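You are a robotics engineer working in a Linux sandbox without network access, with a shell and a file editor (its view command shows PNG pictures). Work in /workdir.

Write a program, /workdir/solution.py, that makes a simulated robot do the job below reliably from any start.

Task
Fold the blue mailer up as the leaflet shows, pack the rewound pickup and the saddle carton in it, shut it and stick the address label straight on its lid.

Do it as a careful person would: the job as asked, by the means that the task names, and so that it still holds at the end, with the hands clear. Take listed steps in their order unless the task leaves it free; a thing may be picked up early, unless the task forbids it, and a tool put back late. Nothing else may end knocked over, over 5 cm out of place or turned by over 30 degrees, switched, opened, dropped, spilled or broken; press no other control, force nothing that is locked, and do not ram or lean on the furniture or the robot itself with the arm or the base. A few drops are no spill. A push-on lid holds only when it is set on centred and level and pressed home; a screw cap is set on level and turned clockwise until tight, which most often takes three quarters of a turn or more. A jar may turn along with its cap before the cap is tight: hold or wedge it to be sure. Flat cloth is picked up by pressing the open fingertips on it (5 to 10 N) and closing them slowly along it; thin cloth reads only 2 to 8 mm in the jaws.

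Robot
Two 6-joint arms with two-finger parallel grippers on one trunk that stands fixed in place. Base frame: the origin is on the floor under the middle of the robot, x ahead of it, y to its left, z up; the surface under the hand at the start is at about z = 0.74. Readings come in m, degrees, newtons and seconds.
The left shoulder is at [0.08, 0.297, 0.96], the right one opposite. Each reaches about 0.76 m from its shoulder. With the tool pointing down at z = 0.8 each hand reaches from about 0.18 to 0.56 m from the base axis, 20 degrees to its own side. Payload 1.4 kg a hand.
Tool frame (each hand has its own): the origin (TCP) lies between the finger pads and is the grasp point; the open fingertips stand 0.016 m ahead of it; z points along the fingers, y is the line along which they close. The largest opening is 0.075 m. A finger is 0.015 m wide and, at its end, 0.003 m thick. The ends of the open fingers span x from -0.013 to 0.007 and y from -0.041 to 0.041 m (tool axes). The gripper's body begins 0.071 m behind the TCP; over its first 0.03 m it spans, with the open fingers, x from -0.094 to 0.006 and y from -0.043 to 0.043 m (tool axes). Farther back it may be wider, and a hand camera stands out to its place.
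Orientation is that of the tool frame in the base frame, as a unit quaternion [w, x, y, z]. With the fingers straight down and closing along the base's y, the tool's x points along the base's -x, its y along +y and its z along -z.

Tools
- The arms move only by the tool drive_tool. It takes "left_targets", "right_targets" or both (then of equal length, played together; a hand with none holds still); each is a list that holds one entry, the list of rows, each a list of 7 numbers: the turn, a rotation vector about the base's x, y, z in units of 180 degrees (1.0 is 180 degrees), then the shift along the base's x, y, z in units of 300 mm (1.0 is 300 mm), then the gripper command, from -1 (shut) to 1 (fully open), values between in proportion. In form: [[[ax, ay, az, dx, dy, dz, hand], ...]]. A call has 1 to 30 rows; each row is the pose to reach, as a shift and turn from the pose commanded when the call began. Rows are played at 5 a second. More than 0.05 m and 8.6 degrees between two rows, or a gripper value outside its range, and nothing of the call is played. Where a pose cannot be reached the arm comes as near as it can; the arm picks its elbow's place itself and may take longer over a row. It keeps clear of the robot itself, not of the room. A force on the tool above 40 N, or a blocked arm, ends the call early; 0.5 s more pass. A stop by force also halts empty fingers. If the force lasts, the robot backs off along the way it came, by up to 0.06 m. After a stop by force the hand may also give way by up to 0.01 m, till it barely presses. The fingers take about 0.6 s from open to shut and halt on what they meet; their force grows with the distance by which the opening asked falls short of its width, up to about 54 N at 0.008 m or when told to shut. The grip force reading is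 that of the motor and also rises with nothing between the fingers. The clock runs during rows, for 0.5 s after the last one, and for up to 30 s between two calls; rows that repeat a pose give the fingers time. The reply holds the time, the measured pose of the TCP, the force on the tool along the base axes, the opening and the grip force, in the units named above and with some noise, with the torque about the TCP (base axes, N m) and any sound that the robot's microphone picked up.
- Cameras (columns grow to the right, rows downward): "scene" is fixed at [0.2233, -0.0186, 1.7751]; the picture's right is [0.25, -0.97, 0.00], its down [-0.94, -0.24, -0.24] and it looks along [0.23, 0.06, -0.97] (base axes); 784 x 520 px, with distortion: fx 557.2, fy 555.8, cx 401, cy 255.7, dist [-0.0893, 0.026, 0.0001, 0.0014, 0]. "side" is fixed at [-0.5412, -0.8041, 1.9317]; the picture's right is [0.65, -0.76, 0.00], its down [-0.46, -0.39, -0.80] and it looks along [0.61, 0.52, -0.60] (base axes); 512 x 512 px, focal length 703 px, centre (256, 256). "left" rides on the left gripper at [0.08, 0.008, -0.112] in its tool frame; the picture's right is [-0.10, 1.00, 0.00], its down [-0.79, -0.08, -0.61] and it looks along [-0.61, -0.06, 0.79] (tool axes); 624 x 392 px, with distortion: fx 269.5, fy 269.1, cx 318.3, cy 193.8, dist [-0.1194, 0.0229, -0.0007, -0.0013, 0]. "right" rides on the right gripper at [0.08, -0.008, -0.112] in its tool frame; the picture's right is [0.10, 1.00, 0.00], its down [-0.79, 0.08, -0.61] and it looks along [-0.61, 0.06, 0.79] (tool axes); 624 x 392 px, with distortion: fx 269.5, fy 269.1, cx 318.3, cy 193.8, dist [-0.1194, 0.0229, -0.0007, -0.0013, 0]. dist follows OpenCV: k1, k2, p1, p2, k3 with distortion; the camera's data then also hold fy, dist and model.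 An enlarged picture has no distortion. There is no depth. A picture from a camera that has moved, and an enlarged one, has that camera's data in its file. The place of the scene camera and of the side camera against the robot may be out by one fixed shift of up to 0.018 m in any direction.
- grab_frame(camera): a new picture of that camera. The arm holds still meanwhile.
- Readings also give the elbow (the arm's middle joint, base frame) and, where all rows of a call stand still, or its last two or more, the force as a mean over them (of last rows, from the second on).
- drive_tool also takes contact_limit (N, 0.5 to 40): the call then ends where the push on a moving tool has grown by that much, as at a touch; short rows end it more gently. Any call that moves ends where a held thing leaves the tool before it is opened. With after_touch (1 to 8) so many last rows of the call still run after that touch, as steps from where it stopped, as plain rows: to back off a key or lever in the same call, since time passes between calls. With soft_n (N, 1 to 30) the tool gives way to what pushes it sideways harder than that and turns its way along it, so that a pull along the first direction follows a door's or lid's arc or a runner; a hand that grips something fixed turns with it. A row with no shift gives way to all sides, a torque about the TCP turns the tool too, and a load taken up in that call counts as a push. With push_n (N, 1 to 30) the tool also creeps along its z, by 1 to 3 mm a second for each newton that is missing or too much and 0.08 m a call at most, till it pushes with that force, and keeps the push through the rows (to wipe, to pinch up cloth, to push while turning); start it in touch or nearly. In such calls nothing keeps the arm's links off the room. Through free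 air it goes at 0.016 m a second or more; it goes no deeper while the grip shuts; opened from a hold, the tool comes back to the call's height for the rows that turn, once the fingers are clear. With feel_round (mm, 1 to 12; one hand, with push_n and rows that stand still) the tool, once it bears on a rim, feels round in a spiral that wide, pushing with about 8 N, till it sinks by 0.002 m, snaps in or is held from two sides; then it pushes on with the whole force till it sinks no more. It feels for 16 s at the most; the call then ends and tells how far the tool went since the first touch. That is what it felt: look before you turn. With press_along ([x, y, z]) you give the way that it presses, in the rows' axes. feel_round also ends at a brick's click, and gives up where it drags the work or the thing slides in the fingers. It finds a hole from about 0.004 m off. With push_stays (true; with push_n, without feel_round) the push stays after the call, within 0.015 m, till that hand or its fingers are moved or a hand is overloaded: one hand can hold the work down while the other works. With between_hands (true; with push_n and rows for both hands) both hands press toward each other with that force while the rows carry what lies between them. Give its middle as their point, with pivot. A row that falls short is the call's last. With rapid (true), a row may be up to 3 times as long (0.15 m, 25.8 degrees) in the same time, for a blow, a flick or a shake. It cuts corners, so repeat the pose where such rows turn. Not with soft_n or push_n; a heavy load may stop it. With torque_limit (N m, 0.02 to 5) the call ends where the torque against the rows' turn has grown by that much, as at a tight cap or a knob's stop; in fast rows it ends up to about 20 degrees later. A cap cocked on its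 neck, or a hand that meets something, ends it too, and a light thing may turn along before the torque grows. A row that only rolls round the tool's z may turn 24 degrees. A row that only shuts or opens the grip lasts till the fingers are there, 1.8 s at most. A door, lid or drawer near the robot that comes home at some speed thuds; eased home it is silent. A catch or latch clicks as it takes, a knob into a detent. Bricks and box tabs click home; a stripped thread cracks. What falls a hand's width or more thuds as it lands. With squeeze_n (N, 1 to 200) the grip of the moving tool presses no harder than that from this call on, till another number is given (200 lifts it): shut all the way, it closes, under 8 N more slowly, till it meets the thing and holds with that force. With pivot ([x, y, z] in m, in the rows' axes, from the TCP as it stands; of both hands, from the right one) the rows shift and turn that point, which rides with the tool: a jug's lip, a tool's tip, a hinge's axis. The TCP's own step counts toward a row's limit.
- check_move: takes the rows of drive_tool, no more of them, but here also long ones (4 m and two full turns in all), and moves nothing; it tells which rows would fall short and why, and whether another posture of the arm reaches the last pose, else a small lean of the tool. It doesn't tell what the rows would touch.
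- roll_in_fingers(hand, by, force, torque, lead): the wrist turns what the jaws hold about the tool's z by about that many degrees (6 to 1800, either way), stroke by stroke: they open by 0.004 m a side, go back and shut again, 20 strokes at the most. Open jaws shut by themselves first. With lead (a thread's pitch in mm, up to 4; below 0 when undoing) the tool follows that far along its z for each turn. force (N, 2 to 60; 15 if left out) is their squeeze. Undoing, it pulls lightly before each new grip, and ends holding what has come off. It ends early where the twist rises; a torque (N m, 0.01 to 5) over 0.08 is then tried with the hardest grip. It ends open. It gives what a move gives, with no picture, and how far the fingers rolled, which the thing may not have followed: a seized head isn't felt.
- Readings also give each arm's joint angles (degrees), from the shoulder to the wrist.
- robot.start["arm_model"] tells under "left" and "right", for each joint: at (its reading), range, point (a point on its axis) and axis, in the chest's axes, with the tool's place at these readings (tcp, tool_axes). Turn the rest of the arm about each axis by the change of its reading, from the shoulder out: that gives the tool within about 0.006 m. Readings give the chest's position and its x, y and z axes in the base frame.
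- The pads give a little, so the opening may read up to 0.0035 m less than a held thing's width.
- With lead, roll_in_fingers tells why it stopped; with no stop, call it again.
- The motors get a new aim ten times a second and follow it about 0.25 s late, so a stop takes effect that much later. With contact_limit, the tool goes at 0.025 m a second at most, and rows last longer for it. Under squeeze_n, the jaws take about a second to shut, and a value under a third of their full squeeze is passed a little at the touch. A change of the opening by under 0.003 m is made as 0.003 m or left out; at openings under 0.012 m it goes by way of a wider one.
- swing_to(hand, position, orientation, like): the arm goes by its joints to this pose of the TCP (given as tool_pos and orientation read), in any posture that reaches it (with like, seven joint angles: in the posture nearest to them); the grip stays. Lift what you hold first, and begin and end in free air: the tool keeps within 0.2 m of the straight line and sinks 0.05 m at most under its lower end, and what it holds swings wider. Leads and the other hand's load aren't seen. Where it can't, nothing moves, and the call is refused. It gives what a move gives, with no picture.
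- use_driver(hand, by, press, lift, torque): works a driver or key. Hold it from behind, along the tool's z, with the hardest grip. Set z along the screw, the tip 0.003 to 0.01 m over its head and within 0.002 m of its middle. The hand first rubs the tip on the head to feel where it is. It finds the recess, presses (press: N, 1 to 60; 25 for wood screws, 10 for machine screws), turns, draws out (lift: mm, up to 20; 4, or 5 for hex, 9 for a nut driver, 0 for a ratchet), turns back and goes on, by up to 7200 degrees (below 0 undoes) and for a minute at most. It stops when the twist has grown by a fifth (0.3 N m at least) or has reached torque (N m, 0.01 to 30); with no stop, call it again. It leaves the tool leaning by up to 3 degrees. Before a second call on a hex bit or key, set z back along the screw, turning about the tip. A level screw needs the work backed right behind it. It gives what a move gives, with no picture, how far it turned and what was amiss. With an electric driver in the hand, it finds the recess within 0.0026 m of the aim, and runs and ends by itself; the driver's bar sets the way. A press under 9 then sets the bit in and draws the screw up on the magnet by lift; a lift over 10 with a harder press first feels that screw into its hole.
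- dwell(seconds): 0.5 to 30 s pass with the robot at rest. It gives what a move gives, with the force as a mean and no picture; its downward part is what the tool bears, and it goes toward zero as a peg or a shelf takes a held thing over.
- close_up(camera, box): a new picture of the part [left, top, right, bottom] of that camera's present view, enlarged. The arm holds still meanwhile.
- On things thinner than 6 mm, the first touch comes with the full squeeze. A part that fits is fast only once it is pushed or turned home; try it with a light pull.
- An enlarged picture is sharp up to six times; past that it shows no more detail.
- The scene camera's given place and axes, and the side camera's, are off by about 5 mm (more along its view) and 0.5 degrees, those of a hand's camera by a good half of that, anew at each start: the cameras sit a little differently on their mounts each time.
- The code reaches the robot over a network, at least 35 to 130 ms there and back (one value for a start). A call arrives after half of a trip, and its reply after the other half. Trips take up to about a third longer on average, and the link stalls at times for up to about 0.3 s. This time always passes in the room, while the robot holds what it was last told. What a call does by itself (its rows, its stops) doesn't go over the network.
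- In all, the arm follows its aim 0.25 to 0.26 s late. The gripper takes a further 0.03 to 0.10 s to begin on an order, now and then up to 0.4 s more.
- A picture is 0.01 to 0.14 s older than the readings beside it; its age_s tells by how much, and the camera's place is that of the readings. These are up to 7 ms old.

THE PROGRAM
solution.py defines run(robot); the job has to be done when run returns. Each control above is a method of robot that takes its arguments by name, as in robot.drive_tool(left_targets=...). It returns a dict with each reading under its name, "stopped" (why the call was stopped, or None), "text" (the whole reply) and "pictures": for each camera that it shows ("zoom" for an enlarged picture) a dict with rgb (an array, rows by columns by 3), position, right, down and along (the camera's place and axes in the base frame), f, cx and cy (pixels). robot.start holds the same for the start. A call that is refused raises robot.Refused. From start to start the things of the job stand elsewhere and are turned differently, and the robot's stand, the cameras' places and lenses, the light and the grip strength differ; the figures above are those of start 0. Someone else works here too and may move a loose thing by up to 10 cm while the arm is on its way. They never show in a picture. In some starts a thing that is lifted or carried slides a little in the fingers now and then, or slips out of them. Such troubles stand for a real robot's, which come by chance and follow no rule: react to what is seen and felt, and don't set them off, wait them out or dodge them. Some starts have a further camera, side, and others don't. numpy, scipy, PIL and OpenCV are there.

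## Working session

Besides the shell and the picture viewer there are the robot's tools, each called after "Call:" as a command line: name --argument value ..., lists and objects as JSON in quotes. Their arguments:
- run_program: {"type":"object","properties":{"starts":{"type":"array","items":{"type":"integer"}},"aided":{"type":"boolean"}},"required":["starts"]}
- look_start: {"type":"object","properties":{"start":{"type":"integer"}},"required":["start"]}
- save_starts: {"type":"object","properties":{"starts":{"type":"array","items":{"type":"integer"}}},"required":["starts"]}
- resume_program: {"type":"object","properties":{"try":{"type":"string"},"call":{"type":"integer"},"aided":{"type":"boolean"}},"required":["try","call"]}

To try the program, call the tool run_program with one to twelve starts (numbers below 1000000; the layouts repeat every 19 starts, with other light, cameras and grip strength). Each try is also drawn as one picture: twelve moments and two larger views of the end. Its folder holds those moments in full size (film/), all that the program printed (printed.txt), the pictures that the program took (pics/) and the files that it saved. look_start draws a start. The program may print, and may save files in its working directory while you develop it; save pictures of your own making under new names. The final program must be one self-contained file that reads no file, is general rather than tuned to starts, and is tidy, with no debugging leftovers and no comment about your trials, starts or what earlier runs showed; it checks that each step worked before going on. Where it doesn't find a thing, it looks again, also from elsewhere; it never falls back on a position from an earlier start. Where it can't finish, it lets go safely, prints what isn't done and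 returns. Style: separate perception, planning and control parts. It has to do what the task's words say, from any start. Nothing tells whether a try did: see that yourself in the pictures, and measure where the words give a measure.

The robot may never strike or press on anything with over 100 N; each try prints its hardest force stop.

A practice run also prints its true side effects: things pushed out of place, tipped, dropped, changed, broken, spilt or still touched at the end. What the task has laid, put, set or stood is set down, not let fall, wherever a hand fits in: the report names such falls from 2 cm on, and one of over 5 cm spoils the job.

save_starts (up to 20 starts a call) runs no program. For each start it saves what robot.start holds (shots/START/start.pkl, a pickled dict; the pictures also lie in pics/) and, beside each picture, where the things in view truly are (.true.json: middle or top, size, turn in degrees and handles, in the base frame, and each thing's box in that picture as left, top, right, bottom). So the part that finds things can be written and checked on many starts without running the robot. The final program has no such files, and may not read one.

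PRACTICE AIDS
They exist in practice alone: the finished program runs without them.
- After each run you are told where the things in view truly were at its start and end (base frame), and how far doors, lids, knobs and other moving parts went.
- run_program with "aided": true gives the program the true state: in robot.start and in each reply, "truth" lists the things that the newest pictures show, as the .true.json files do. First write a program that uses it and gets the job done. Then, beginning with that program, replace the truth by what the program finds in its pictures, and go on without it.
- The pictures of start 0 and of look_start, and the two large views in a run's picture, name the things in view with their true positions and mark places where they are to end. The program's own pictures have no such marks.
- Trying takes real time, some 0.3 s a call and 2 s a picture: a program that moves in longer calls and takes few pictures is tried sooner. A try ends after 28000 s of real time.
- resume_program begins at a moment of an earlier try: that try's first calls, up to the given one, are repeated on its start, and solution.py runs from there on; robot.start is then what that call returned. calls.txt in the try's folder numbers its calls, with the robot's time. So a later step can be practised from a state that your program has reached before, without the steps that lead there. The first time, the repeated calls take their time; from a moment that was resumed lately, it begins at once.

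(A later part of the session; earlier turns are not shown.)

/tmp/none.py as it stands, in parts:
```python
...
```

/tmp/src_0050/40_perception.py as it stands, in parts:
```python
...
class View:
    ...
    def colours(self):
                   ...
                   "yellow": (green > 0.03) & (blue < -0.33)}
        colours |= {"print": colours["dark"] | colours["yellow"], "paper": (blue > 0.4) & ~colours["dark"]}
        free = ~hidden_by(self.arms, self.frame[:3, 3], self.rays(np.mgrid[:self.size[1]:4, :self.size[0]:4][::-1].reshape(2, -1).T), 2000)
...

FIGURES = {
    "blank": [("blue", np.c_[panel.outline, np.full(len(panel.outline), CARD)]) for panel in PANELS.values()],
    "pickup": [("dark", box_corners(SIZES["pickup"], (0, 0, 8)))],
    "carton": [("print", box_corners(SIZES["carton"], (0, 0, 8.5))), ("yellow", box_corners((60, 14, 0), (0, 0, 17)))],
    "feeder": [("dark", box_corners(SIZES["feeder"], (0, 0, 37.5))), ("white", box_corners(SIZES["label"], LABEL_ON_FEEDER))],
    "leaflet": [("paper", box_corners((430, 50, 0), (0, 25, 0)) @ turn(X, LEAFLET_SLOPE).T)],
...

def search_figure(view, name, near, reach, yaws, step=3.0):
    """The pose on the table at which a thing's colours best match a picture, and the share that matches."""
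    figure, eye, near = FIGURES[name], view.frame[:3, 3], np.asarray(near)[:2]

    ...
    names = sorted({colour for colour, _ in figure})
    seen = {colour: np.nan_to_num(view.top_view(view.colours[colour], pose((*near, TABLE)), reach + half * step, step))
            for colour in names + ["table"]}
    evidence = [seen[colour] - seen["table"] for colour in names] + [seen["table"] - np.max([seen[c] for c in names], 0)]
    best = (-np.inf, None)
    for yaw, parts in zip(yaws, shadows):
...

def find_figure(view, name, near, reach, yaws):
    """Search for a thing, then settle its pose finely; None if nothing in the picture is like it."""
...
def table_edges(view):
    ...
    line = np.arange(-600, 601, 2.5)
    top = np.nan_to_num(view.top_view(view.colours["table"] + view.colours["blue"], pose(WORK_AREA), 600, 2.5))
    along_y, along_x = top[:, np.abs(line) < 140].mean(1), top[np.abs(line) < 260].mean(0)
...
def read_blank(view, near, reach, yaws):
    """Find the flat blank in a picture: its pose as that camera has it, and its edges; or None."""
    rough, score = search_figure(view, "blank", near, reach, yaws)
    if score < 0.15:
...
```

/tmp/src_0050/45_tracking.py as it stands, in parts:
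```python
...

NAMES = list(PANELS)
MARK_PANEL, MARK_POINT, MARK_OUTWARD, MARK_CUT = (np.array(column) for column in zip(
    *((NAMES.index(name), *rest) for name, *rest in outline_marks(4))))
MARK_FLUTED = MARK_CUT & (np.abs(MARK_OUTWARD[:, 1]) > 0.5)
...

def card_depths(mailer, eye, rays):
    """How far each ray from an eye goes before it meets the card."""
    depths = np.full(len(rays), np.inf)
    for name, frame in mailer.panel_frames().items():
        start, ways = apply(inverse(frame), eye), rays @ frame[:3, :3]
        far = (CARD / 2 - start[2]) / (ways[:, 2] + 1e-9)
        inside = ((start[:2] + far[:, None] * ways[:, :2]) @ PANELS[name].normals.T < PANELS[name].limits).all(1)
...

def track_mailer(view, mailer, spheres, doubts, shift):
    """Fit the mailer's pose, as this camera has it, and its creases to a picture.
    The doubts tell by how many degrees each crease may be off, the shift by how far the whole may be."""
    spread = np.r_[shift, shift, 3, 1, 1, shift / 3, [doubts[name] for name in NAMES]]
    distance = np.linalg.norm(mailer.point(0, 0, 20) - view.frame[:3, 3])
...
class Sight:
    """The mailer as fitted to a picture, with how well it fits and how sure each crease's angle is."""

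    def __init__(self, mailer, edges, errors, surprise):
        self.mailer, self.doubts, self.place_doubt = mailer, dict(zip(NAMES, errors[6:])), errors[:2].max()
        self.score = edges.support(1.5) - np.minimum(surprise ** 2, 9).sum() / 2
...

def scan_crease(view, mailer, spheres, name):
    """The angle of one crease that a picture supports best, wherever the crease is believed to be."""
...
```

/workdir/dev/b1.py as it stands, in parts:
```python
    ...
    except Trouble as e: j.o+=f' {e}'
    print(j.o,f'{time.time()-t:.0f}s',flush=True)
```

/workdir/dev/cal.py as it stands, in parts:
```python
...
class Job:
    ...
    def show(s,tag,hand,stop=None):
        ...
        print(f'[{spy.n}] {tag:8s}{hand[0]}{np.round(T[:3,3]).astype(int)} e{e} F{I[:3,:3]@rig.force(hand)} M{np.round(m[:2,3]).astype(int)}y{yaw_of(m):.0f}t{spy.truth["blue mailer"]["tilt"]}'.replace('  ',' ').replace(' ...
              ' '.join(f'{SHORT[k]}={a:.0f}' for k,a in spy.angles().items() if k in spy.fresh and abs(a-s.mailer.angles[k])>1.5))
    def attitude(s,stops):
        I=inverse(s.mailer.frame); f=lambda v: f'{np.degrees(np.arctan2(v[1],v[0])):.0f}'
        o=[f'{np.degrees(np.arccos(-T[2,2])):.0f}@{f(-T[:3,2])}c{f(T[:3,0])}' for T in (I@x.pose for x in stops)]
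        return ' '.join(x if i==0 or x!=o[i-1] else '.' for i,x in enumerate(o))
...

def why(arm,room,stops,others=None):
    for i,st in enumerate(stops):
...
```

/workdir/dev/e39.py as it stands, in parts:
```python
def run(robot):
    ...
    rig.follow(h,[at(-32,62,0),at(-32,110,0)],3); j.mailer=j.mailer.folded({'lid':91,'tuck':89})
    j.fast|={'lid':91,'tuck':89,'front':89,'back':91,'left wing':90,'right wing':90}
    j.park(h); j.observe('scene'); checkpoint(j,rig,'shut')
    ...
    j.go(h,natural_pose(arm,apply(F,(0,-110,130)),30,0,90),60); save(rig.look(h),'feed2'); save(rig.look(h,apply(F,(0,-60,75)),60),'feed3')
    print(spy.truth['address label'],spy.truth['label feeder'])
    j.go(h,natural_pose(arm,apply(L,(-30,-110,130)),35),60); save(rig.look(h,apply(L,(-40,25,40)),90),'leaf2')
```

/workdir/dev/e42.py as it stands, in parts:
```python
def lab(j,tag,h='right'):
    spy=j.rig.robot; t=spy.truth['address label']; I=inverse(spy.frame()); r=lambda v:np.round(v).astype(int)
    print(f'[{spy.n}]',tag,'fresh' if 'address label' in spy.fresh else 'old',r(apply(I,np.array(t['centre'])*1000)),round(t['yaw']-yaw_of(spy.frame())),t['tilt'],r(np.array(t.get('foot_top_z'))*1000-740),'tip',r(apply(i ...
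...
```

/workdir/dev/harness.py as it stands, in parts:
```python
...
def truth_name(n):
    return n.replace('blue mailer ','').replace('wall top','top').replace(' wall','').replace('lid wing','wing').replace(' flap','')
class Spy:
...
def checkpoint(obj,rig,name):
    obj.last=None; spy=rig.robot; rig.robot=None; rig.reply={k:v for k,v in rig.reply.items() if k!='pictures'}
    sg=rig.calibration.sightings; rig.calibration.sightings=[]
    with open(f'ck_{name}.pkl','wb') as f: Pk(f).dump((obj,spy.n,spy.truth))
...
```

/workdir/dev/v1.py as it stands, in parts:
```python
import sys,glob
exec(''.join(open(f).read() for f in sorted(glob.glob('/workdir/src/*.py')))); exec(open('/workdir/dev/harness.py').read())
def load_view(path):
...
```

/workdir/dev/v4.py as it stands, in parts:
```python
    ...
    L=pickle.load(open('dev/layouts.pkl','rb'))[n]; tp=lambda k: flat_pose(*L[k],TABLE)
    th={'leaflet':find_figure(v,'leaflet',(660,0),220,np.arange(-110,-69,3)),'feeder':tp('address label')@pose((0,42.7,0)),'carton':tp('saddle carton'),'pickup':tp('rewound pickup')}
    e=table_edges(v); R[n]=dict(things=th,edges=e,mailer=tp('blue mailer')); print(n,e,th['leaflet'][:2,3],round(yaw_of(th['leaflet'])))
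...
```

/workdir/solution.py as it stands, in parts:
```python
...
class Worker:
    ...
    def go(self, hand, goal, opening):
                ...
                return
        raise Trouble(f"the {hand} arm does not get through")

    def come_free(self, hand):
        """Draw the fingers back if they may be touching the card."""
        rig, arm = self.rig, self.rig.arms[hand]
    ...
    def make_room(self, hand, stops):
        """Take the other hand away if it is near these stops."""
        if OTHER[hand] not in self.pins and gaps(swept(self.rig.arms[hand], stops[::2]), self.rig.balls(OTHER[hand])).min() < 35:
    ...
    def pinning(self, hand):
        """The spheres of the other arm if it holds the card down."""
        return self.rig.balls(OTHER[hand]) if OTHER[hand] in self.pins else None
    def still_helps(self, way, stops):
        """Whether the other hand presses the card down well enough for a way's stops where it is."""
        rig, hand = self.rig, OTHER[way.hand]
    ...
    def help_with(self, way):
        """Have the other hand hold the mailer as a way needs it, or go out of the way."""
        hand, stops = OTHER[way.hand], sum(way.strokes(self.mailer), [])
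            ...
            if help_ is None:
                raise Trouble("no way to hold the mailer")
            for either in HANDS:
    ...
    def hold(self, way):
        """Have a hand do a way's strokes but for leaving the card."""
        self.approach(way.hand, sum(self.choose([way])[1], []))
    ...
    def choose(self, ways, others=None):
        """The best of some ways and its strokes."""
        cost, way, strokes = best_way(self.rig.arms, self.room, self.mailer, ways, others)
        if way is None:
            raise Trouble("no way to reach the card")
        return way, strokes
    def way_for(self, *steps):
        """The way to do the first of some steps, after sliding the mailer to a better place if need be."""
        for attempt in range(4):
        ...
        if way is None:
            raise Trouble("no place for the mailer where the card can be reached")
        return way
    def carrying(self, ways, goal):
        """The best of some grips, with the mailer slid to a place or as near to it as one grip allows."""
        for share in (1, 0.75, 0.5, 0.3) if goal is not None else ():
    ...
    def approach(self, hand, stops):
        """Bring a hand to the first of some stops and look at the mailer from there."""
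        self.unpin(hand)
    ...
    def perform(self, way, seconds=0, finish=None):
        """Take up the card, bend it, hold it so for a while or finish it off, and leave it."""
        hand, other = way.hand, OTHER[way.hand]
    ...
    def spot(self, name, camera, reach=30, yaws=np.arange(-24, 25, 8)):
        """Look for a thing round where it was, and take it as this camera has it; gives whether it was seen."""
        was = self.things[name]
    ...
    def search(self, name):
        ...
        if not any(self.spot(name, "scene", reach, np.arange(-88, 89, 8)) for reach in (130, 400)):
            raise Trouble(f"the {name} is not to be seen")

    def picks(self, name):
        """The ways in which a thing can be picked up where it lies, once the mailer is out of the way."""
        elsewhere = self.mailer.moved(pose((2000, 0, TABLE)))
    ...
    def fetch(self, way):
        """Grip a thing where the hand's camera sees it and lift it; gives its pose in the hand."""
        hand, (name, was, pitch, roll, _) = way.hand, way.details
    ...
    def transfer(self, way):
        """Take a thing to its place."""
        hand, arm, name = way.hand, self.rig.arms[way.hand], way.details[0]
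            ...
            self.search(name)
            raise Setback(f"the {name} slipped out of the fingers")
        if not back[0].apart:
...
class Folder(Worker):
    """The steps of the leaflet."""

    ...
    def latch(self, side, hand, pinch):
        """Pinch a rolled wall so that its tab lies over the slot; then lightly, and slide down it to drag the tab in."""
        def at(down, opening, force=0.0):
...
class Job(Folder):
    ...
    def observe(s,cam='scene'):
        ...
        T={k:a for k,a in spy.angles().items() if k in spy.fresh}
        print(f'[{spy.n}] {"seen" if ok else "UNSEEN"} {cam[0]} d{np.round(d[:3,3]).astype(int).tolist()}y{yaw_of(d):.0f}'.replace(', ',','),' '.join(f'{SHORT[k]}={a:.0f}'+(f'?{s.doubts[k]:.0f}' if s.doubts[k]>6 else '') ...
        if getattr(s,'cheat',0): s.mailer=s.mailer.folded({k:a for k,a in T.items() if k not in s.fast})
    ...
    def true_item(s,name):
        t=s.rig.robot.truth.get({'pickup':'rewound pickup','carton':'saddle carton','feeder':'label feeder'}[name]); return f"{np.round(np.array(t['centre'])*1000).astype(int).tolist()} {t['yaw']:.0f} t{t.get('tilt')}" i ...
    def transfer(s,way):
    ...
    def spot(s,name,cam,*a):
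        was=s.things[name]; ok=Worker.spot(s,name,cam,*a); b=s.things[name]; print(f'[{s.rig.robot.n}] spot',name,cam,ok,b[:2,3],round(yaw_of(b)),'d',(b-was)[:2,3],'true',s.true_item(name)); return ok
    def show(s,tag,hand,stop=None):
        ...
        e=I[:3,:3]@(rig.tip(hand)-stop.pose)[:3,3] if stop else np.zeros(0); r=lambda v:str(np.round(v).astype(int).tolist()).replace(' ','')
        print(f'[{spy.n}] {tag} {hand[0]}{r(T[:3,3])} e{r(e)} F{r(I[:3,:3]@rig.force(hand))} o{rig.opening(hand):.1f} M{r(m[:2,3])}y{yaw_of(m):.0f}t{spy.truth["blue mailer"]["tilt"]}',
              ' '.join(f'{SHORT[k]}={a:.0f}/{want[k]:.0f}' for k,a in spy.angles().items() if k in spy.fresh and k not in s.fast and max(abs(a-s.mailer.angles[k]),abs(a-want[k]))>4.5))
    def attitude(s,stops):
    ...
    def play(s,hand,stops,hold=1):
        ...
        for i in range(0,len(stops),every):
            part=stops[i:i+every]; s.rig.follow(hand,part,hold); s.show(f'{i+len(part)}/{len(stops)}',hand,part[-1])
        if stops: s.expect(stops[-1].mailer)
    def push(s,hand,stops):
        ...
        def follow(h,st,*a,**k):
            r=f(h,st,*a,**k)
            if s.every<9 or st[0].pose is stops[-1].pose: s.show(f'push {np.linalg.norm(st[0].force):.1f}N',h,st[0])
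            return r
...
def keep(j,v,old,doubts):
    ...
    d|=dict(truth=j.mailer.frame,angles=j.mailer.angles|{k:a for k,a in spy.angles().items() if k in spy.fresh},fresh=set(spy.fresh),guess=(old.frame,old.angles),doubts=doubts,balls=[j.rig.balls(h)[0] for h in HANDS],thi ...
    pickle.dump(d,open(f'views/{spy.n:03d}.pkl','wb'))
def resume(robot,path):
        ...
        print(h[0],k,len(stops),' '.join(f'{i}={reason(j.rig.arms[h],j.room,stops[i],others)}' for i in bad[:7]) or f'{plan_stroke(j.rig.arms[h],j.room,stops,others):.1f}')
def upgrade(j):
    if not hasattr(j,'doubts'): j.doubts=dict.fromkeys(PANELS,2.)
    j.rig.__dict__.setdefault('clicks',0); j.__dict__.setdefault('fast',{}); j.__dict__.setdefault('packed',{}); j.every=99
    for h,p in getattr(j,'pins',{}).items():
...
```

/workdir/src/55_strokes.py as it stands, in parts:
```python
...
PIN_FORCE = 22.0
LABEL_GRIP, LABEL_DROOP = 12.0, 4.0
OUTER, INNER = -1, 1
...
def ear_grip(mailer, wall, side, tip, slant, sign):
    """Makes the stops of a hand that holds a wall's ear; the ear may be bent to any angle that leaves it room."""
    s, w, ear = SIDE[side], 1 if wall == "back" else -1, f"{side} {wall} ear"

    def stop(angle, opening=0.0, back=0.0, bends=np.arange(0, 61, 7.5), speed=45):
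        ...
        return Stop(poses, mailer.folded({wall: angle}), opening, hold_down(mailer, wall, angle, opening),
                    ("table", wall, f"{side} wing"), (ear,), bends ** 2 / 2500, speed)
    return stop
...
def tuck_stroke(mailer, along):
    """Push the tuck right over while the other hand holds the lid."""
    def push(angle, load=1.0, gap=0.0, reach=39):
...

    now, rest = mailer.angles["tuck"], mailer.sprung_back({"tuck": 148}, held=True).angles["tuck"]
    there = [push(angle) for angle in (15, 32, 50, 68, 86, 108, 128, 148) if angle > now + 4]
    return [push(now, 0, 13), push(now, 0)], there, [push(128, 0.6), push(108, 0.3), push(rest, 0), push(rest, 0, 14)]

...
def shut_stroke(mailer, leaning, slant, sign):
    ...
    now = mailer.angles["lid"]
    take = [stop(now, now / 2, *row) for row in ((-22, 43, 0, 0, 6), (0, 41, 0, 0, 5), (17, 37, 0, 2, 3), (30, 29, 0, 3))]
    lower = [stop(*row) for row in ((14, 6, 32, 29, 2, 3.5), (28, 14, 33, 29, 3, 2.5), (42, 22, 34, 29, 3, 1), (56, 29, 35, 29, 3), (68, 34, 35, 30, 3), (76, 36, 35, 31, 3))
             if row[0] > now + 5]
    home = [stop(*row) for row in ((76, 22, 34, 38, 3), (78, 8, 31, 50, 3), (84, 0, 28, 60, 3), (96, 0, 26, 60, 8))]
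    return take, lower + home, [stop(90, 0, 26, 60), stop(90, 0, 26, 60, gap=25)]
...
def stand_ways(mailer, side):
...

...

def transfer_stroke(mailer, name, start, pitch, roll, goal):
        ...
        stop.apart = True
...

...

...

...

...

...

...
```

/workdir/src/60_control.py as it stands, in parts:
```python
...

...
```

```bash
cd /workdir; cp -r src /tmp/src_0150; python3 - <<'EOF'
p='/workdir/src/45_tracking.py'; s=open(p).read()
s=s.replace('''def card_depths(mailer, eye, rays):
    """How far each ray from an eye goes before it meets the card."""
    depths = np.full(len(rays), np.inf)
    for name, frame in mailer.panel_frames().items():
        start, ways = apply(inverse(frame), eye), rays @ frame[:3, :3]
''','''def card_depths(mailer, eye, rays, names=PANELS):
    """How far each ray from an eye goes before it meets the card."""
    depths = np.full(len(rays), np.inf)
    for name in names:
        frame = mailer.panel_frames()[name]
        start, ways = (eye - frame[:3, 3]) @ frame[:3, :3], rays @ frame[:3, :3]
''')
s=s.replace('''def track_mailer(view, mailer, spheres, doubts, shift):''','''class Silhouette:
    """Rays through a picture near the mailer, each with what it tells: card (above 0) or none (below 0)."""

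    def __init__(self, view, mailer, spheres):
        self.eye, middle = view.frame[:3, 3], mailer.point(0, 40, 30)
        distance = np.linalg.norm(middle - self.eye)
        step = max(int(4 * view.focal[0] / distance), 2)
        rows, columns = np.mgrid[step // 2:view.size[1]:step, step // 2:view.size[0]:step].reshape(2, -1)
        rays, blue = view.rays(np.c_[columns, rows]), view.blue[rows, columns]
        signs = np.where(blue > 0.2, 1.0, np.where(blue < -0.1, -1.0, 0.0))
        keep = np.flatnonzero((signs != 0) & (np.linalg.norm(np.cross(rays, middle - self.eye), axis=1) < 260))
        keep = keep[(signs[keep] > 0) | ~hidden_by(spheres, self.eye, rays[keep], distance + 60)]
        self.rays, self.signs = rays[keep], 0.1 * signs[keep]

    def covered(self, mailer, names=PANELS):
        return np.isfinite(card_depths(mailer, self.eye, self.rays, names))

    def support(self, mailer):
        return self.signs @ self.covered(mailer)

    def misfit(self, mailer):
        """The share of the card, as seen or as believed, on which the picture and the belief differ."""
        covered, seen = self.covered(mailer), self.signs > 0
        return (covered != seen).sum() / max((covered | seen).sum(), 1)


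def track_mailer(view, mailer, spheres, doubts, shift):''')
s=s.replace("spread = np.r_[shift, shift, 3, 1, 1, shift / 3,","spread = np.r_[shift, shift, 1.3, 0.6, 0.6, shift / 3,")
a=s.index("def scan_crease(")
s=s[:a]+'''def scan_crease(view, silhouette, mailer, spheres, name):
    """The angle of one crease that a picture supports best, wherever the crease is believed to be."""
    moved = [panel for panel in PANELS if carries(name, panel)]
    rest, marks = silhouette.covered(mailer, set(PANELS) - set(moved)), MARK_MOVED_BY[:, NAMES.index(name)]

    def support(angle):
        state = mailer.folded({name: angle})
        return (Edges(view, state, spheres, 7, marks).support(2.5) + silhouette.signs @ (rest | silhouette.covered(state, moved))
                - abs(angle - mailer.angles[name]) / 20)

    return max(range(0, MOST_AT_REST + 1, 4), key=support)


def see_mailer(view, mailer, spheres, doubts):
    """The best fit from several first guesses; creases that are much in doubt are searched all round."""
    def score(sight):
        return sight.score + silhouette.support(sight.mailer)

    silhouette = Silhouette(view, mailer, spheres)
    sight = max((track_mailer(view, mailer, spheres, doubts, shift) for shift in (4, 10)), key=score)
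    if not sight.good:
        sight = max(sight, *(track_mailer(view, mailer.moved(mailer.frame @ flat_pose(*step, 0)), spheres, doubts, 12)
                             for step in itertools.product((-22, 0, 22), (-22, 0, 22), (-7, 7))), key=score)
    for name in [name for name in CREASES if doubts[name] > 9]:
        angle = scan_crease(view, silhouette, sight.mailer, spheres, name)
        if abs(angle - sight.mailer.angles[name]) > 8:
            other = track_mailer(view, sight.mailer.folded({name: angle}), spheres, doubts, 4)
            sight = other if score(other) > score(sight) + 3 else sight
    sight.misfit = silhouette.misfit(sight.mailer)
    return sight
'''
s=s.replace("NAMES = list(PANELS)\n","NAMES = list(PANELS)\nMOST_AT_REST = 108\n")
open(p,'w').write(s)
EOF
cat > dev/t7.py <<'EOF'
import sys
exec(open(sys.argv[1]).read()); exec(open('/workdir/dev/vw.py').read())
E=[];t0=time.time()
for f in sorted(glob.glob('/workdir/runs/0[5-7]*/views/*.pkl')):
    v,d=load_view(f); F,A=d['guess']; F=F.copy(); F[2,3]=TABLE-0.5; m=Mailer(F,A)
    fast={'base':0}
    for sd in SIDE:
        if A[f'{sd} inner']==90: fast|=dict.fromkeys(side_parts(sd),90)
    if len(fast)==11: fast|={'front':89.5,'back':91}
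    doubts={n:max(x,2+3*(A[n]>8)) for n,x in d['doubts'].items()}
    s=see_mailer(v,m.folded(fast),v.arms,doubts|dict.fromkeys(fast,1e-6))
    bad={SHORT[k]:f'{s.mailer.angles[k]:.0f}?{s.doubts[k]:.0f}!{a:.0f}' for k,a in d['angles'].items() if k in d['fresh'] and k not in fast and abs(a-s.mailer.angles[k])>9}
    E.append((s.mailer.frame[2,3]-TABLE,getattr(s,'misfit',0),bool(bad),s.good))
    if bad or not s.good or getattr(s,'misfit',0)>0.12: print(f[14:17]+f[-8:-4],(v.hand or 's')[0],int(s.good),round(getattr(s,'misfit',0),2),*[f'{k}={x}' for k,x in bad.items()],end=' | ')
E=np.array(E,float); print('\nz',E[:,0].mean(),E[:,0].std(),'misfit',np.round(np.percentile(E[:,1],(50,90))*100),'bad',E[:,2].sum(),len(E),time.time()-t0)
EOF
cp solution.py /tmp/old.py; dev/mk.sh /tmp/none.py; cp solution.py /tmp/new.py; (python3 dev/t7.py /tmp/old.py > /tmp/o1 & python3 dev/t7.py /tmp/new.py > /tmp/o2; wait); fold -w 220 /tmp/o1; fold -w 220 /tmp/o2
```

```text
01:41:43
050/154 l 1 0 lt=14?9!26 li=10?9!-0 | 050/159 l 1 0 lt=13?6!26 li=11?7!-0 | 051/159 l 1 0 lt=13?6!26 li=11?7!-0 | 053/164 l 1 0 lfe=113?10!87 | 053/177 l 1 0 lbe=66?4!81 | 053/193 l 1 0 lbe=25?8!80 | 054/177 l 1 0 lbe=10
4?4!81 | 055/177 l 1 0 lbe=104?4!81 | 056/177 l 1 0 lbe=104?4!81 | 057/177 l 1 0 lbe=104?4!81 | 062/171 l 1 0 lbe=102?3!80 | 062/188 l 1 0 lt=101?5!88 | 062/193 l 1 0 li=35?5!91 | 062/200 r 1 0 lfe=80?5!89 li=36?4!91 | 0
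63/208 r 0 0 rt=28?7!16 | 063/211 l 1 0 rt=27?10!16 | 066/277 r 1 0 tuck=145?1!23 | 066/280 r 0 0 tuck=143?5!13 | 066/285 l 0 0 | 066/294 l 0 0 lid=63?2!3 lw=100?12!1 | 066/298 l 0 0 tuck=144?5!12 lw=28?12!2 | 066/303 r 
0 0 tuck=143?5!12 lw=88?12!2 | 066/312 r 0 0 lid=48?12!2 tuck=143?5!12 lw=88?12!2 | 066/316 r 0 0 tuck=143?5!12 lw=88?12!2 rw=88?12!0 | 066/327 r 0 0 lid=90?12!2 tuck=90?12!13 lw=88?12!1 rw=88?12!0 | 066/329 s 0 0 lid=85
?9!2 tuck=77?4!13 rw=88?12!0 | 067/280 r 0 0 lid=1?2!76 lw=2?2!-16 rw=-0?2!-20 | 071/349 r 0 0 lid=71?3!3 | 071/353 s 0 0 lid=132?12!1 tuck=88?5!71 | 072/349 r 0 0 lid=120?1!54 tuck=22?10!101 | 072/352 s 1 0 lid=49?1!39 
tuck=78?3!88 | 073/355 s 1 0 tuck=91?1!100 | 
z -0.5106970725644321 2.5110617596846323 misfit [0. 0.] bad 31.0 93 160.19612908363342
050/154 l 1 0.01 lt=15?9!26 li=12?9!-0 | 050/159 l 1 0.06 lt=13?6!26 li=10?7!-0 | 051/159 l 1 0.06 lt=13?6!26 li=11?7!-0 | 052/174 l 0 0.05 | 053/177 l 1 0.04 lbe=65?3!81 | 053/193 l 1 0.02 lbe=7?8!80 lt=102?7!55 li=11?8
!63 | 054/177 l 1 0.04 lbe=104?4!81 | 055/177 l 1 0.03 lbe=64?4!81 | 056/177 l 1 0.03 lbe=64?4!81 | 057/177 l 1 0.03 lbe=64?4!81 | 062/171 l 1 0.04 lbe=102?3!80 | 062/188 l 1 0.01 lt=99?6!88 | 062/193 l 1 0.01 li=34?5!91
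 | 062/200 r 1 0.02 lfe=80?5!89 li=36?4!91 | 063/208 r 0 0.04 rt=27?7!16 | 063/211 l 1 0.01 rt=28?10!16 | 065/261 s 1 0.22 | 066/263 l 1 0.27 | 066/268 r 1 0.22 | 066/277 r 1 0.25 | 066/280 r 0 0.92 tuck=143?5!13 | 066/2
85 l 0 0.96 | 066/294 l 0 0.4 lid=62?2!3 lw=100?12!1 | 066/298 l 0 0.99 lid=20?12!4 tuck=143?5!12 lw=88?12!2 | 066/303 r 0 1.0 lid=12?12!2 tuck=143?5!12 lw=88?12!2 | 066/312 r 0 1.0 lid=56?12!2 tuck=143?5!12 lw=88?12!2 r
w=88?12!0 | 066/316 r 0 1.0 lid=92?11!2 tuck=143?5!12 lw=88?12!2 rw=88?12!0 | 066/327 r 0 1.0 lid=90?12!2 tuck=90?12!13 lw=88?12!1 rw=88?12!0 | 066/329 s 0 0.92 lid=69?10!2 tuck=79?4!13 rw=88?12!0 | 067/263 l 1 0.24 | 06
7/268 r 1 0.24 | 067/277 r 1 0.21 | 067/280 r 0 0.61 lid=1?2!76 lw=2?2!-16 rw=-0?2!-20 | 068/263 l 1 0.24 | 068/267 r 1 0.23 | 070/292 l 1 0.41 | 070/305 l 1 0.21 | 070/309 l 1 0.15 | 070/313 r 1 0.29 | 070/325 r 1 0.31 
| 071/329 s 1 0.25 | 071/331 r 1 0.16 | 071/349 r 0 0.37 lid=17?1!3 | 071/353 s 0 1.0 lid=20?12!1 tuck=88?5!71 | 072/331 r 1 0.15 | 072/349 r 1 0.13 | 072/352 s 1 0.31 lid=49?1!39 tuck=78?3!88 | 073/331 r 1 0.15 | 073/35
2 r 1 0.16 | 073/355 s 1 0.21 tuck=90?1!100 | 074/354 r 1 0.16 | 075/354 r 1 0.16 | 075/359 s 1 0.14 | 078/396 r 1 0.21 | 078/402 r 1 0.24 | 
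z -0.7139588551194793 1.3910058531889054 misfit [ 9. 57.] bad 28.0 93 167.93248772621155
```

```bash
cd /workdir; python3 - <<'EOF'
p='/workdir/src/45_tracking.py'; s=open(p).read()
a=s.index("    def misfit("); b=s.index("def track_mailer(")
s=s[:a].rstrip()+"\n\n\n"+s[b:]
s=s.replace("    sight.misfit = silhouette.misfit(sight.mailer)\n","")
s=s.replace('''Sight:
    """The mailer as fitted''','''Sight:
    """The mailer as fitted''')
s=s.replace("self.mailer, self.doubts, self.place_doubt = mailer, dict(zip(NAMES, errors[6:])), errors[:2].max()","self.mailer, self.doubts = mailer, dict(zip(NAMES, errors[6:]))")
s=s.lstrip("\n")
open(p,'w').write(s+"\n\n")

p='/workdir/src/40_perception.py'; s=open(p).read()
s=s.replace('''FIGURES = {
    "blank": [("blue", np.c_[panel.outline, np.full(len(panel.outline), CARD)]) for panel in PANELS.values()],
''','''def card_figure(mailer):
    """A figure is a list of (colour, corner points) that describes a thing as it stands on the table."""
    frames = mailer.moved(np.eye(4)).panel_frames()
    return [("blue", apply(frames[name], np.c_[panel.outline, np.full(len(panel.outline), CARD)])) for name, panel in PANELS.items()]


def label_figure(frame):
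    return [("white", apply(frame, box_corners(SIZES["label"])))]


FIGURES = {
    "blank": card_figure(Mailer(np.eye(4))),
''')
s=s.replace('''("white", box_corners(SIZES["label"], LABEL_ON_FEEDER))],''','''*label_figure(pose(LABEL_ON_FEEDER))],''')
s=s.replace('''def search_figure(view, name, near, reach, yaws, step=3.0):''','''def search_figure(view, figure, near, reach, yaws, step=3.0):''')
s=s.replace("figure, eye, near = FIGURES[name], view.frame[:3, 3], np.asarray(near)[:2]","eye, near = view.frame[:3, 3], np.asarray(near)[:2]")
s=s.replace('''    seen = {colour: np.nan_to_num(view.top_view(view.colours[colour], pose((*near, TABLE)), reach + half * step, step))
            for colour in names + ["table"]}
    evidence = [seen[colour] - seen["table"] for colour in names] + [seen["table"] - np.max([seen[c] for c in names], 0)]
''','''    *seen, ground = (np.nan_to_num(view.top_view(view.colours[colour], pose((*near, TABLE)), reach + half * step, step))
                     for colour in names + ["table" if names in (["blue"], ["paper"]) else "ground"])
    evidence = [image - ground for image in seen] + [ground - np.max(seen, 0)]
''')
s=s.replace('''"paper": (blue > 0.4) & ~colours["dark"]}''','''"paper": (blue > 0.4) & ~colours["dark"],
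                    "ground": colours["table"] | colours["blue"]}''')
s=s.replace('''view.colours["table"] + view.colours["blue"], pose''','''view.colours["ground"], pose''')
s=s.replace('''def find_figure(view, name, near, reach, yaws):''','''def find_figure(view, figure, near, reach, yaws):''')
s=s.replace("search_figure(view, name,","search_figure(view, figure,").replace('search_figure(view, "blank",','search_figure(view, FIGURES["blank"],')
open(p,'w').write(s.rstrip()+"\n\n\n")

p='/workdir/src/55_strokes.py'; s=open(p).read()
s=s.replace('''    """Push the tuck right over while the other hand holds the lid."""''','''    """Push the tuck over while the other hand holds the lid; not too far, since its spring is what keeps the lid shut."""''')
s=s.replace('''mailer.sprung_back({"tuck": 148}, held=True)''','''mailer.sprung_back({"tuck": 124}, held=True)''')
s=s.replace("for angle in (15, 32, 50, 68, 86, 108, 128, 148) if angle > now + 4]\n    return [push(now, 0, 13), push(now, 0)], there, [push(128, 0.6), push(108, 0.3), push(rest, 0), push(rest, 0, 14)]",
"for angle in (15, 32, 50, 68, 86, 105, 124) if angle > now + 4]\n    return [push(now, 0, 13), push(now, 0)], there, [push(105, 0.6), push(86, 0.3), push(rest, 0), push(rest, 0, 14)]")
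s=s.replace("((-22, 43, 0, 0, 6), (0, 41, 0, 0, 5), (17, 37, 0, 2, 3), (30, 29, 0, 3))","((-36, 47, 0, 0, 6), (-10, 47, 0, 1, 5), (12, 45, 0, 2, 3), (28, 41, 0, 3))")
s=s.replace("((14, 6, 32, 29, 2, 3.5), (28, 14, 33, 29, 3, 2.5), (42, 22, 34, 29, 3, 1), (56, 29, 35, 29, 3), (68, 34, 35, 30, 3), (76, 36, 35, 31, 3))",
"((14, 6, 31, 40, 2, 3.5), (28, 14, 33, 39, 3, 2.5), (42, 22, 34, 38, 3, 1), (56, 29, 35, 37, 3), (68, 34, 35, 36, 3), (76, 36, 35, 36, 3))")
s=s.replace("((76, 22, 34, 38, 3), (78, 8, 31, 50, 3)","((76, 22, 34, 42, 3), (78, 8, 31, 52, 3)")
s=s.replace("(lifted - LABEL_GRIP) * turn","(lifted - 16) * turn").replace("LABEL_GRIP, LABEL_DROOP = 12.0, 4.0","LABEL_FREE, LABEL_DROOP = 71.0, 4.0").replace("(80 - LABEL_GRIP) * (1","LABEL_FREE * (1")
s=s.replace('''def stick_stroke(mailer, grip, amiss=np.eye(4)):
    """Set the far end of the held label on the lid, lower the rest about it, and draw the fingers out."""''','''def hanging_label(grip, up):
    """The pose, in the mailer's frame, of the held label with its far end some way above where that is to be stuck."""
    return pose(np.add(LABEL_ON_LID, (0, 40, up)), turn(X, -grip[0] - LABEL_DROOP)) @ pose(-40 * Y)


def stick_stroke(mailer, grip, amiss=np.eye(4)):
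    """Set the far end of the held label on the lid, lower the rest about it, and draw the fingers out.

    Amiss is how the label hangs off its expected place, in the mailer's frame."""''')
s=s.replace("mailer.frame @ pose(LABEL_ON_LID) @ inverse(amiss)","mailer.frame @ inverse(amiss) @ pose(LABEL_ON_LID)")
a=s.index("def smooth_stroke("); b=s.index("def peel_ways(")
s=s[:a]+'''def press_stroke(mailer, spots, pitch, roll):
    """Press on the lid at some spots (x, y, the fingers' opening), one after the other."""
    def stop(x, y, opening, up, force=0.0):
        axes = turn(X, pitch) @ turn(Z, roll) @ DOWN
        return Stop(mailer.frame @ pose((x, y, LID_TOP + up + 6 * abs(sin(pitch))), axes), shut, opening, -force * Z, ("lid", "tuck"), speed=60)

    shut = mailer.folded({"lid": 91, "tuck": 89})
    presses = [stop(*spot, *press) for spot in spots for press in ((9,), (0, 4), (0, 10), (0, 10), (9,))]
    return [stop(*spots[0], 60)], presses, [stop(*spots[-1], 60)]


'''+s[b:]
a=s.index("def smooth_ways("); b=s.index("def lying_flat(")
s=s[:a]+'''def press_ways(mailer, spots):
    return [Way(hand, abs(pitch) / 20 + (hand == "right"), press_stroke, spots, pitch, roll) for hand in HANDS for pitch in (0, 15, 28) for roll in (90, -90)]


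'''+s[b:]
open(p,'w').write(s)

p='/workdir/src/60_control.py'; s=open(p).read()
open(p,'w').write(s)
EOF
cat > src/70_job.py <<'EOF'
# ======================================================================================
# The job: finding things, moving about, holding and shifting the mailer
# ======================================================================================

CALIBRATION_POSES = [(0, 0, 0, 0, 170), (25, 30, 80, -30, 110), (-20, -30, 70, 30, 120), (30, -25, -20, 0, 100),
                     (-15, 30, -70, 20, 120), (20, 0, -100, -20, 130), (-25, 0, 20, 40, 90), (35, 10, 110, 0, 90)]
LOOKOUTS = ((400, 250, 990), (400, 60, 990))
HAUNTS = {"leaflet": ((660, 0), 220, np.arange(-110, -69, 3)), "feeder": ((450, -330), 220, np.arange(-150, -29, 6))}


class Worker:
    """What all steps share: what is known of the things, and moves through free air."""

    def __init__(self, robot):
        self.rig = Rig(robot)
        self.room = Room()
        self.mailer = Mailer(pose(WORK_AREA))
        self.doubts = dict.fromkeys(PANELS, 1.0)
        self.fast = {}
        self.things = {}
        self.packed = {}
        self.pins = {}

    def note(self, name, frame):
        self.things[name], self.room.blocks[name] = frame, obstacle(name, frame)

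    def outlooks(self):
        """Pictures of the whole table: from above with the arms out of the way, then from each hand."""
        rig = self.rig
        for hand in HANDS:
            self.park(hand, FULL_OPENING)
        yield rig.look("scene")
        for hand in HANDS:
            for x, y, z in LOOKOUTS:
                self.go(hand, natural_pose(rig.arms[hand], (x, -SIDE[hand] * y, z), 20), FULL_OPENING)
                yield rig.look(hand)
                yield rig.look("scene")
            self.park(hand, FULL_OPENING)

    def find(self, name, *haunts):
        """Look for a thing in some regions (middle, reach, yaws), from one place after another."""
        for view in self.outlooks():
            for haunt in haunts:
                frame = find_figure(view, FIGURES[name], *haunt)
                if frame is not None:
                    return frame
        raise Trouble(f"the {name} is not to be seen")

    def survey(self):
        """Find the table's edges and the things on it."""
        self.room = Room(self.room.blocks, *table_edges(next(self.outlooks())))
        for name, haunt in HAUNTS.items():
            self.note(name, self.find(name, haunt))
        for name in ITEMS:
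            self.note(name, self.find(name, ((400, self.room.left_edge - 230), 240, np.arange(0, 180, 8))))

    def calibration_pose(self, hand, pitch, sideways, roll, x, height):
        """A pose from which a hand's camera sees the flat blank, as near to a given attitude as there is room for."""
        arm, s = self.rig.arms[hand], SIDE[hand]
        for share in np.arange(1, 0, -0.1):
            position = np.maximum(self.mailer.point(x, 30, height + 40 * (1 - share)), (340 - 40 * share, -np.inf, 0))
            tip = natural_pose(arm, position, share * pitch, share * sideways * s, share * roll * s)
            q, slack = arm.solve(tip)
            balls = arm.balls(q[None], FULL_OPENING)
            if slack > 4 and self.room.slack(balls, self.mailer)[0] > 12 and (balls[0, :, 2] - BALL_RADII).min() > TABLE + 60:
                return tip
        return None

    def calibrate(self):
        """Look at the flat blank from all round, to learn what the arms' readings and the cameras' data are off by."""
        rig, calibration = self.rig, self.rig.calibration

        def sight(view, reach):
            found = read_blank(view, self.mailer.point(0, 0), reach, yaw_of(self.mailer.frame) + np.arange(-8, 9, 2))
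            calibration.sightings += [(view, found[1])] if found else []
            return found

        self.mailer = Mailer(self.find("blank", ((330, 0), 240, np.arange(-150, -29, 3))))
        for hand in HANDS:
            self.park(hand, FULL_OPENING)
        self.mailer = Mailer((sight(rig.look("scene", self.mailer.point(0, 60), 260), 21) or [self.mailer.frame])[0])
        for hand in HANDS:
            for tip in (self.calibration_pose(hand, *wish) for wish in CALIBRATION_POSES):
                if tip is not None:
                    self.go(hand, tip, FULL_OPENING)
                    view = rig.look(hand)
                    calibration.fingertips[hand] += [(view, *found) for found in open_fingertips(view)]
                    sight(view, 45)
            self.park(hand, FULL_OPENING)
        if min(sum(view.hand == hand for view, _ in calibration.sightings) for hand in HANDS) < 4:
            raise Setback("the blank was not seen often enough")
        self.mailer = Mailer(calibration.solve(self.mailer.frame))

    def fit(self, view, mailer):
        """Take the mailer as a picture has it; gives whether it was made out near a guess."""
        solid = np.concatenate([view.arms] + [spheres_in(name, mailer.frame @ berth) for name, berth in self.packed.items()])
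        doubts = {name: max(doubt, 2 + 3 * (mailer.angles[name] > 8)) for name, doubt in self.doubts.items()}
        fast = self.fast | ({} if mailer.angles["base"] else {"base": 0})
        guess = mailer.moved(flat_pose(*mailer.frame[:2, 3], yaw_of(mailer.frame), TABLE)).folded(fast)
        sight = see_mailer(view, guess, solid, doubts | dict.fromkeys(fast, 1e-6))
        if sight.good:
            self.mailer = sight.levelled(self.rig.tip(view.hand)[:3, 3] if view.hand else mailer.point(0, 0)).folded(fast)
            self.doubts = sight.doubts
        return sight.good

    def observe(self, camera):
        rig = self.rig
        return self.fit(rig.look(camera) if camera in HANDS else rig.look(camera, self.mailer.point(0, 20, 40), 230), self.mailer)

    def check(self, hand, shift=np.inf):
        """Make sure that the mailer is as it is believed to be, by a hand's camera or else from above."""
        was = self.mailer.frame
        if not self.observe(hand) and not self.observe("scene"):
            raise Setback("the mailer is not as expected")
        if np.linalg.norm((self.mailer.frame - was)[:2, 3]) + 1.5 * np.linalg.norm(turn_between(was, self.mailer.frame)) > shift:
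            raise Setback("the mailer has moved")

    def locate(self):
        """Find the mailer wherever it is, with all its loose creases in doubt."""
        self.doubts = dict.fromkeys(PANELS, 12.0)
        for view in self.outlooks():
            frame = search_figure(view, card_figure(self.mailer), self.mailer.point(0, 0), 180, yaw_of(self.mailer.frame) + np.arange(-60, 61, 4))[0]
            view = view if view.hand else self.rig.look("scene", apply(frame, (0, 20, 40)), 230)
            if self.fit(view, self.mailer) or self.fit(view, self.mailer.moved(frame)):
                return
        raise Trouble("the mailer cannot be made out")

    def go(self, hand, goal, opening):
        rig = self.rig
        for _ in range(3):
            self.come_free(hand)
            start = rig.tip(hand), rig.grip[hand]
            if rig.follow(hand, plan_route(rig.arms[hand], self.room, self.mailer, start, (goal, opening), rig.balls(OTHER[hand]))):
                return
        raise Trouble(f"the {hand} arm does not get through")

    def draw_back(self, hand, distances, enough):
        """Move a hand back or up by the least of some distances that gives it enough room, or else the most room."""
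        rig, arm = self.rig, self.rig.arms[hand]
        tip = rig.tip(hand)
        poses = np.array([pose(away * unit(up * Z - tip[:3, 2])) @ tip for away in distances for up in (1, 0, 4)])
        q, reach = arm.solve(poses)
        slack = np.where(reach > 2, self.room.slack(arm.balls(q, rig.grip[hand]), self.mailer, others=rig.balls(OTHER[hand])), -99)
        if slack.max() > -1:
            rig.follow(hand, [Stop(poses[np.argmax(np.minimum(slack, enough))], self.mailer, rig.grip[hand], speed=70)])

    def come_free(self, hand):
        """Draw the fingers back if they may be touching the card."""
        if self.room.slack(self.rig.balls(hand), self.mailer)[0] < -1:
            self.draw_back(hand, (20, 40, 60), 4)

    def let_go(self):
        """Take both hands off the mailer and up, without trusting what is believed of it."""
        for hand in HANDS:
            self.unpin(hand)
            if self.rig.tip(hand)[2, 3] < self.mailer.top() + 40:
                self.draw_back(hand, (130, 100, 70, 40), 0)

    def park(self, hand, opening=0.0):
        self.unpin(hand)
        goal = natural_pose(self.rig.arms[hand], (300, -SIDE[hand] * 430, 1000), 14)
        if np.linalg.norm((goal - self.rig.tip(hand))[:3, 3]) > 30:
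            self.go(hand, goal, opening)

    def unpin(self, hand):
        if hand in self.pins:
            self.rig.follow(hand, self.pins.pop(hand)[1:])


class Handler(Worker):
    """Carries out the ways of doing a step, with the other hand holding the mailer."""

    def make_room(self, hand, stops):
        """Take the other hand away if it is near these stops."""
        if OTHER[hand] not in self.pins and gaps(swept(self.rig.arms[hand], stops[::2]), self.rig.balls(OTHER[hand])).min() < 35:
            self.park(OTHER[hand])

    def pinning(self, hand):
        """The spheres of the other arm if it holds the card down."""
        return self.rig.balls(OTHER[hand]) if OTHER[hand] in self.pins else None

    def still_helps(self, way, stops):
        """Whether the other hand presses the card down well enough for a way's stops where it is."""
        rig, hand = self.rig, OTHER[way.hand]
        old, arm = self.pins.get(hand, [None])[0], rig.arms[way.hand]
        return (old and any(np.linalg.norm(old.mailer.point(x, y) - old.pose[:3, 3]) < 12 for x, y, _ in way.spots)
                and all(self.room.slack(rig.balls(hand), stop.mailer, old.touch)[0] > -3 for stop in stops[::2])
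                and plan_stroke(arm, self.room, stops) + 1 > plan_stroke(arm, self.room, stops, rig.balls(hand)))

    def help_with(self, way):
        """Have the other hand hold the mailer as a way needs it, or go out of the way."""
        hand, stops = OTHER[way.hand], sum(way.strokes(self.mailer), [])
        if not way.spots and not way.holds:
            self.park(hand)
        elif not self.still_helps(way, in_place(stops)):
            help_ = best_help(self.rig.arms, self.room, way, stops)[1]
            if help_ is None:
                raise Setback("no way to hold the mailer")
            for either in HANDS:
                self.unpin(either)
            self.pin(hand, help_) if way.spots else self.hold(help_)

    def pin(self, hand, pin):
        self.approach(hand, [Stop(pose(15 * Z) @ pin.pose, self.mailer)])
        pin = pin.at(self.mailer.frame)
        self.rig.follow(hand, [Stop(pin.pose, self.mailer, 0, -Z, speed=30), pin])
        self.pins[hand] = [pin, Stop(pin.pose, self.mailer, speed=40), Stop(pose(15 * Z) @ pin.pose, self.mailer)]

    def hold(self, way):
        """Have a hand do a way's strokes but for leaving the card."""
        self.approach(way.hand, sum(self.choose([way])[1], []))
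        take, there, back = self.choose([way])[1]
        self.take_up(way.hand, take)
        self.play(way.hand, there, hold=3)
        self.pins[way.hand] = (take + there)[-1:] + back

    def choose(self, ways, others=None):
        """The best of some ways and its strokes."""
        cost, way, strokes = best_way(self.rig.arms, self.room, self.mailer, ways, others)
        if way is None:
            raise Setback("no way to reach the card")
        return way, strokes

    def way_for(self, *steps):
        """The way to do the first of some steps, after sliding the mailer to a better place if need be."""
        for attempt in range(5):
            cost, way, _ = best_way(self.rig.arms, self.room, self.mailer, steps[0](self.mailer), helped=True)
            if cost < 6 + 2 * attempt or attempt == 4:
                break
            goal = place_for(self.rig.arms, self.room, self.mailer, steps)
            slide = None if goal is None or np.allclose(goal, self.mailer.frame) else self.carrying(holding_ways(self.mailer), goal)
            if slide is None:
                break
            self.perform(slide)
        if way is None:
            raise Setback("no place for the mailer where the card can be reached")
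        return way

    def carrying(self, ways, goal):
        """The best of some grips, with the mailer slid to a place or as near to it as one grip allows."""
        for share in (1, 0.75, 0.5, 0.3) if goal is not None else ():
            part_way = blend(self.mailer.frame, goal, share)
            way = best_way(self.rig.arms, self.room, self.mailer, [carried(way, part_way) for way in ways])[1]
            if way:
                return way
        return None

    def approach(self, hand, stops):
        """Bring a hand to the first of some stops and look at the mailer from there."""
        self.unpin(hand)
        self.make_room(hand, stops)
        self.go(hand, stops[0].pose, stops[0].opening)
        self.check(hand, 24)

    def take_up(self, hand, stops):
        """Play the stops that take up the card; if they end in a grip, make sure that it is between the fingers."""
        was = self.mailer
        self.play(hand, stops, hold=4)
        if stops[-1].opening == 0 < stops[0].opening and self.rig.opening(hand) < 1:
            self.play(hand, stops[::-1])
            self.expect(was)
            raise Setback("the fingers missed the card")

    def play(self, hand, stops, hold=1):
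        if stops:
            self.rig.follow(hand, stops, hold)
            self.expect(stops[-1].mailer)

    def push(self, hand, stops):
        self.rig.push(hand, stops)
        self.expect(stops[-1].mailer)

    def expect(self, mailer):
        self.doubts |= {name: 12.0 for name in PANELS if abs(mailer.angles[name] - self.mailer.angles[name]) > 4}
        self.mailer = mailer

    def perform(self, way, seconds=0, finish=None):
        """Take up the card, bend it, hold it so for a while or finish it off, and leave it."""
        hand, other = way.hand, OTHER[way.hand]
        if way.lifts and self.mailer.rise(way.lifts) < 6:
            self.perform(self.choose(pry_ways(self.mailer, way.lifts))[0])
            if self.mailer.rise(way.lifts) < 4:
                raise Setback(f"the {way.lifts} did not come off the table")
        slides = not np.allclose(way.strokes(self.mailer)[-1][-1].mailer.frame, self.mailer.frame)
        self.unpin(hand)
        self.help_with(way)
        self.approach(hand, sum(self.choose([way], None if slides else self.pinning(hand))[1], []))
        take, there, back = self.choose([way], None if slides else self.pinning(hand))[1]
        self.take_up(hand, take)
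        if slides:
            self.park(other)
        self.push(hand, there) if way.pushes else self.play(hand, there)
        if seconds:
            self.rig.wait(seconds)
        if finish:
            finish(hand, there[-1])
        self.play(hand, back)
        self.check(hand)

    def achieve(self, aim, done, step, tries=4):
        """Do a step until its aim is reached; after a setback, take stock first."""
        for _ in range(tries):
            if done():
                return
            try:
                step()
            except Setback as setback:
                print(f"Trying again to {aim}: {setback}.")
                self.let_go()
                self.locate()
        if not done():
            raise Trouble(f"could not {aim}")


# ======================================================================================
# The job: folding, packing and labelling
# ======================================================================================

class Packer(Handler):
    """Picks up the things that are to be packed and sets them down."""

    def spot(self, name, camera, reach=30, yaws=np.arange(-24, 25, 8)):
        """Look for a thing round where it was, and take it as this camera has it; gives whether it was seen."""
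        was = self.things[name]
        frame = find_figure(self.rig.look(camera), FIGURES[name], was[:3, 3], reach, yaw_of(was) + yaws)
        if frame is not None:
            self.note(name, frame)
        return frame is not None

    def search(self, name):
        """Find a thing that is not where it was."""
        self.note(name, self.find(name, *((self.things[name][:3, 3], reach, np.arange(0, 180, 8)) for reach in (130, 400))))
        self.stow(name)

    def stow(self, name):
        """Count a thing as packed if it lies within the box's walls."""
        berth = inverse(self.mailer.frame) @ self.things[name]
        if self.fast and (np.abs(apply(berth, box_corners(SIZES[name]))[:, :2]) < (HALF_WIDTH + 4, HALF_DEPTH + 8)).all():
            self.packed[name] = berth
            del self.room.blocks[name]

    def picks(self, name):
        """The ways in which a thing can be picked up where it lies, once the mailer is out of the way."""
        elsewhere = self.mailer.moved(pose((2000, 0, TABLE)))
        return [way for way in pick_ways(name, self.things[name]) if best_way(self.rig.arms, self.room, elsewhere, [way])[1]]

    def holds(self, hand, name):
        return abs(self.rig.opening(hand) + 1 - SIZES[name][1]) < 3.5

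    def fetch(self, way):
        """Grip a thing where the hand's camera sees it and lift it; gives its pose in the hand."""
        hand, (name, was, pitch, roll, _) = way.hand, way.details
        above = way.strokes(self.mailer)[0][0]
        self.park(OTHER[hand])
        self.unpin(hand)
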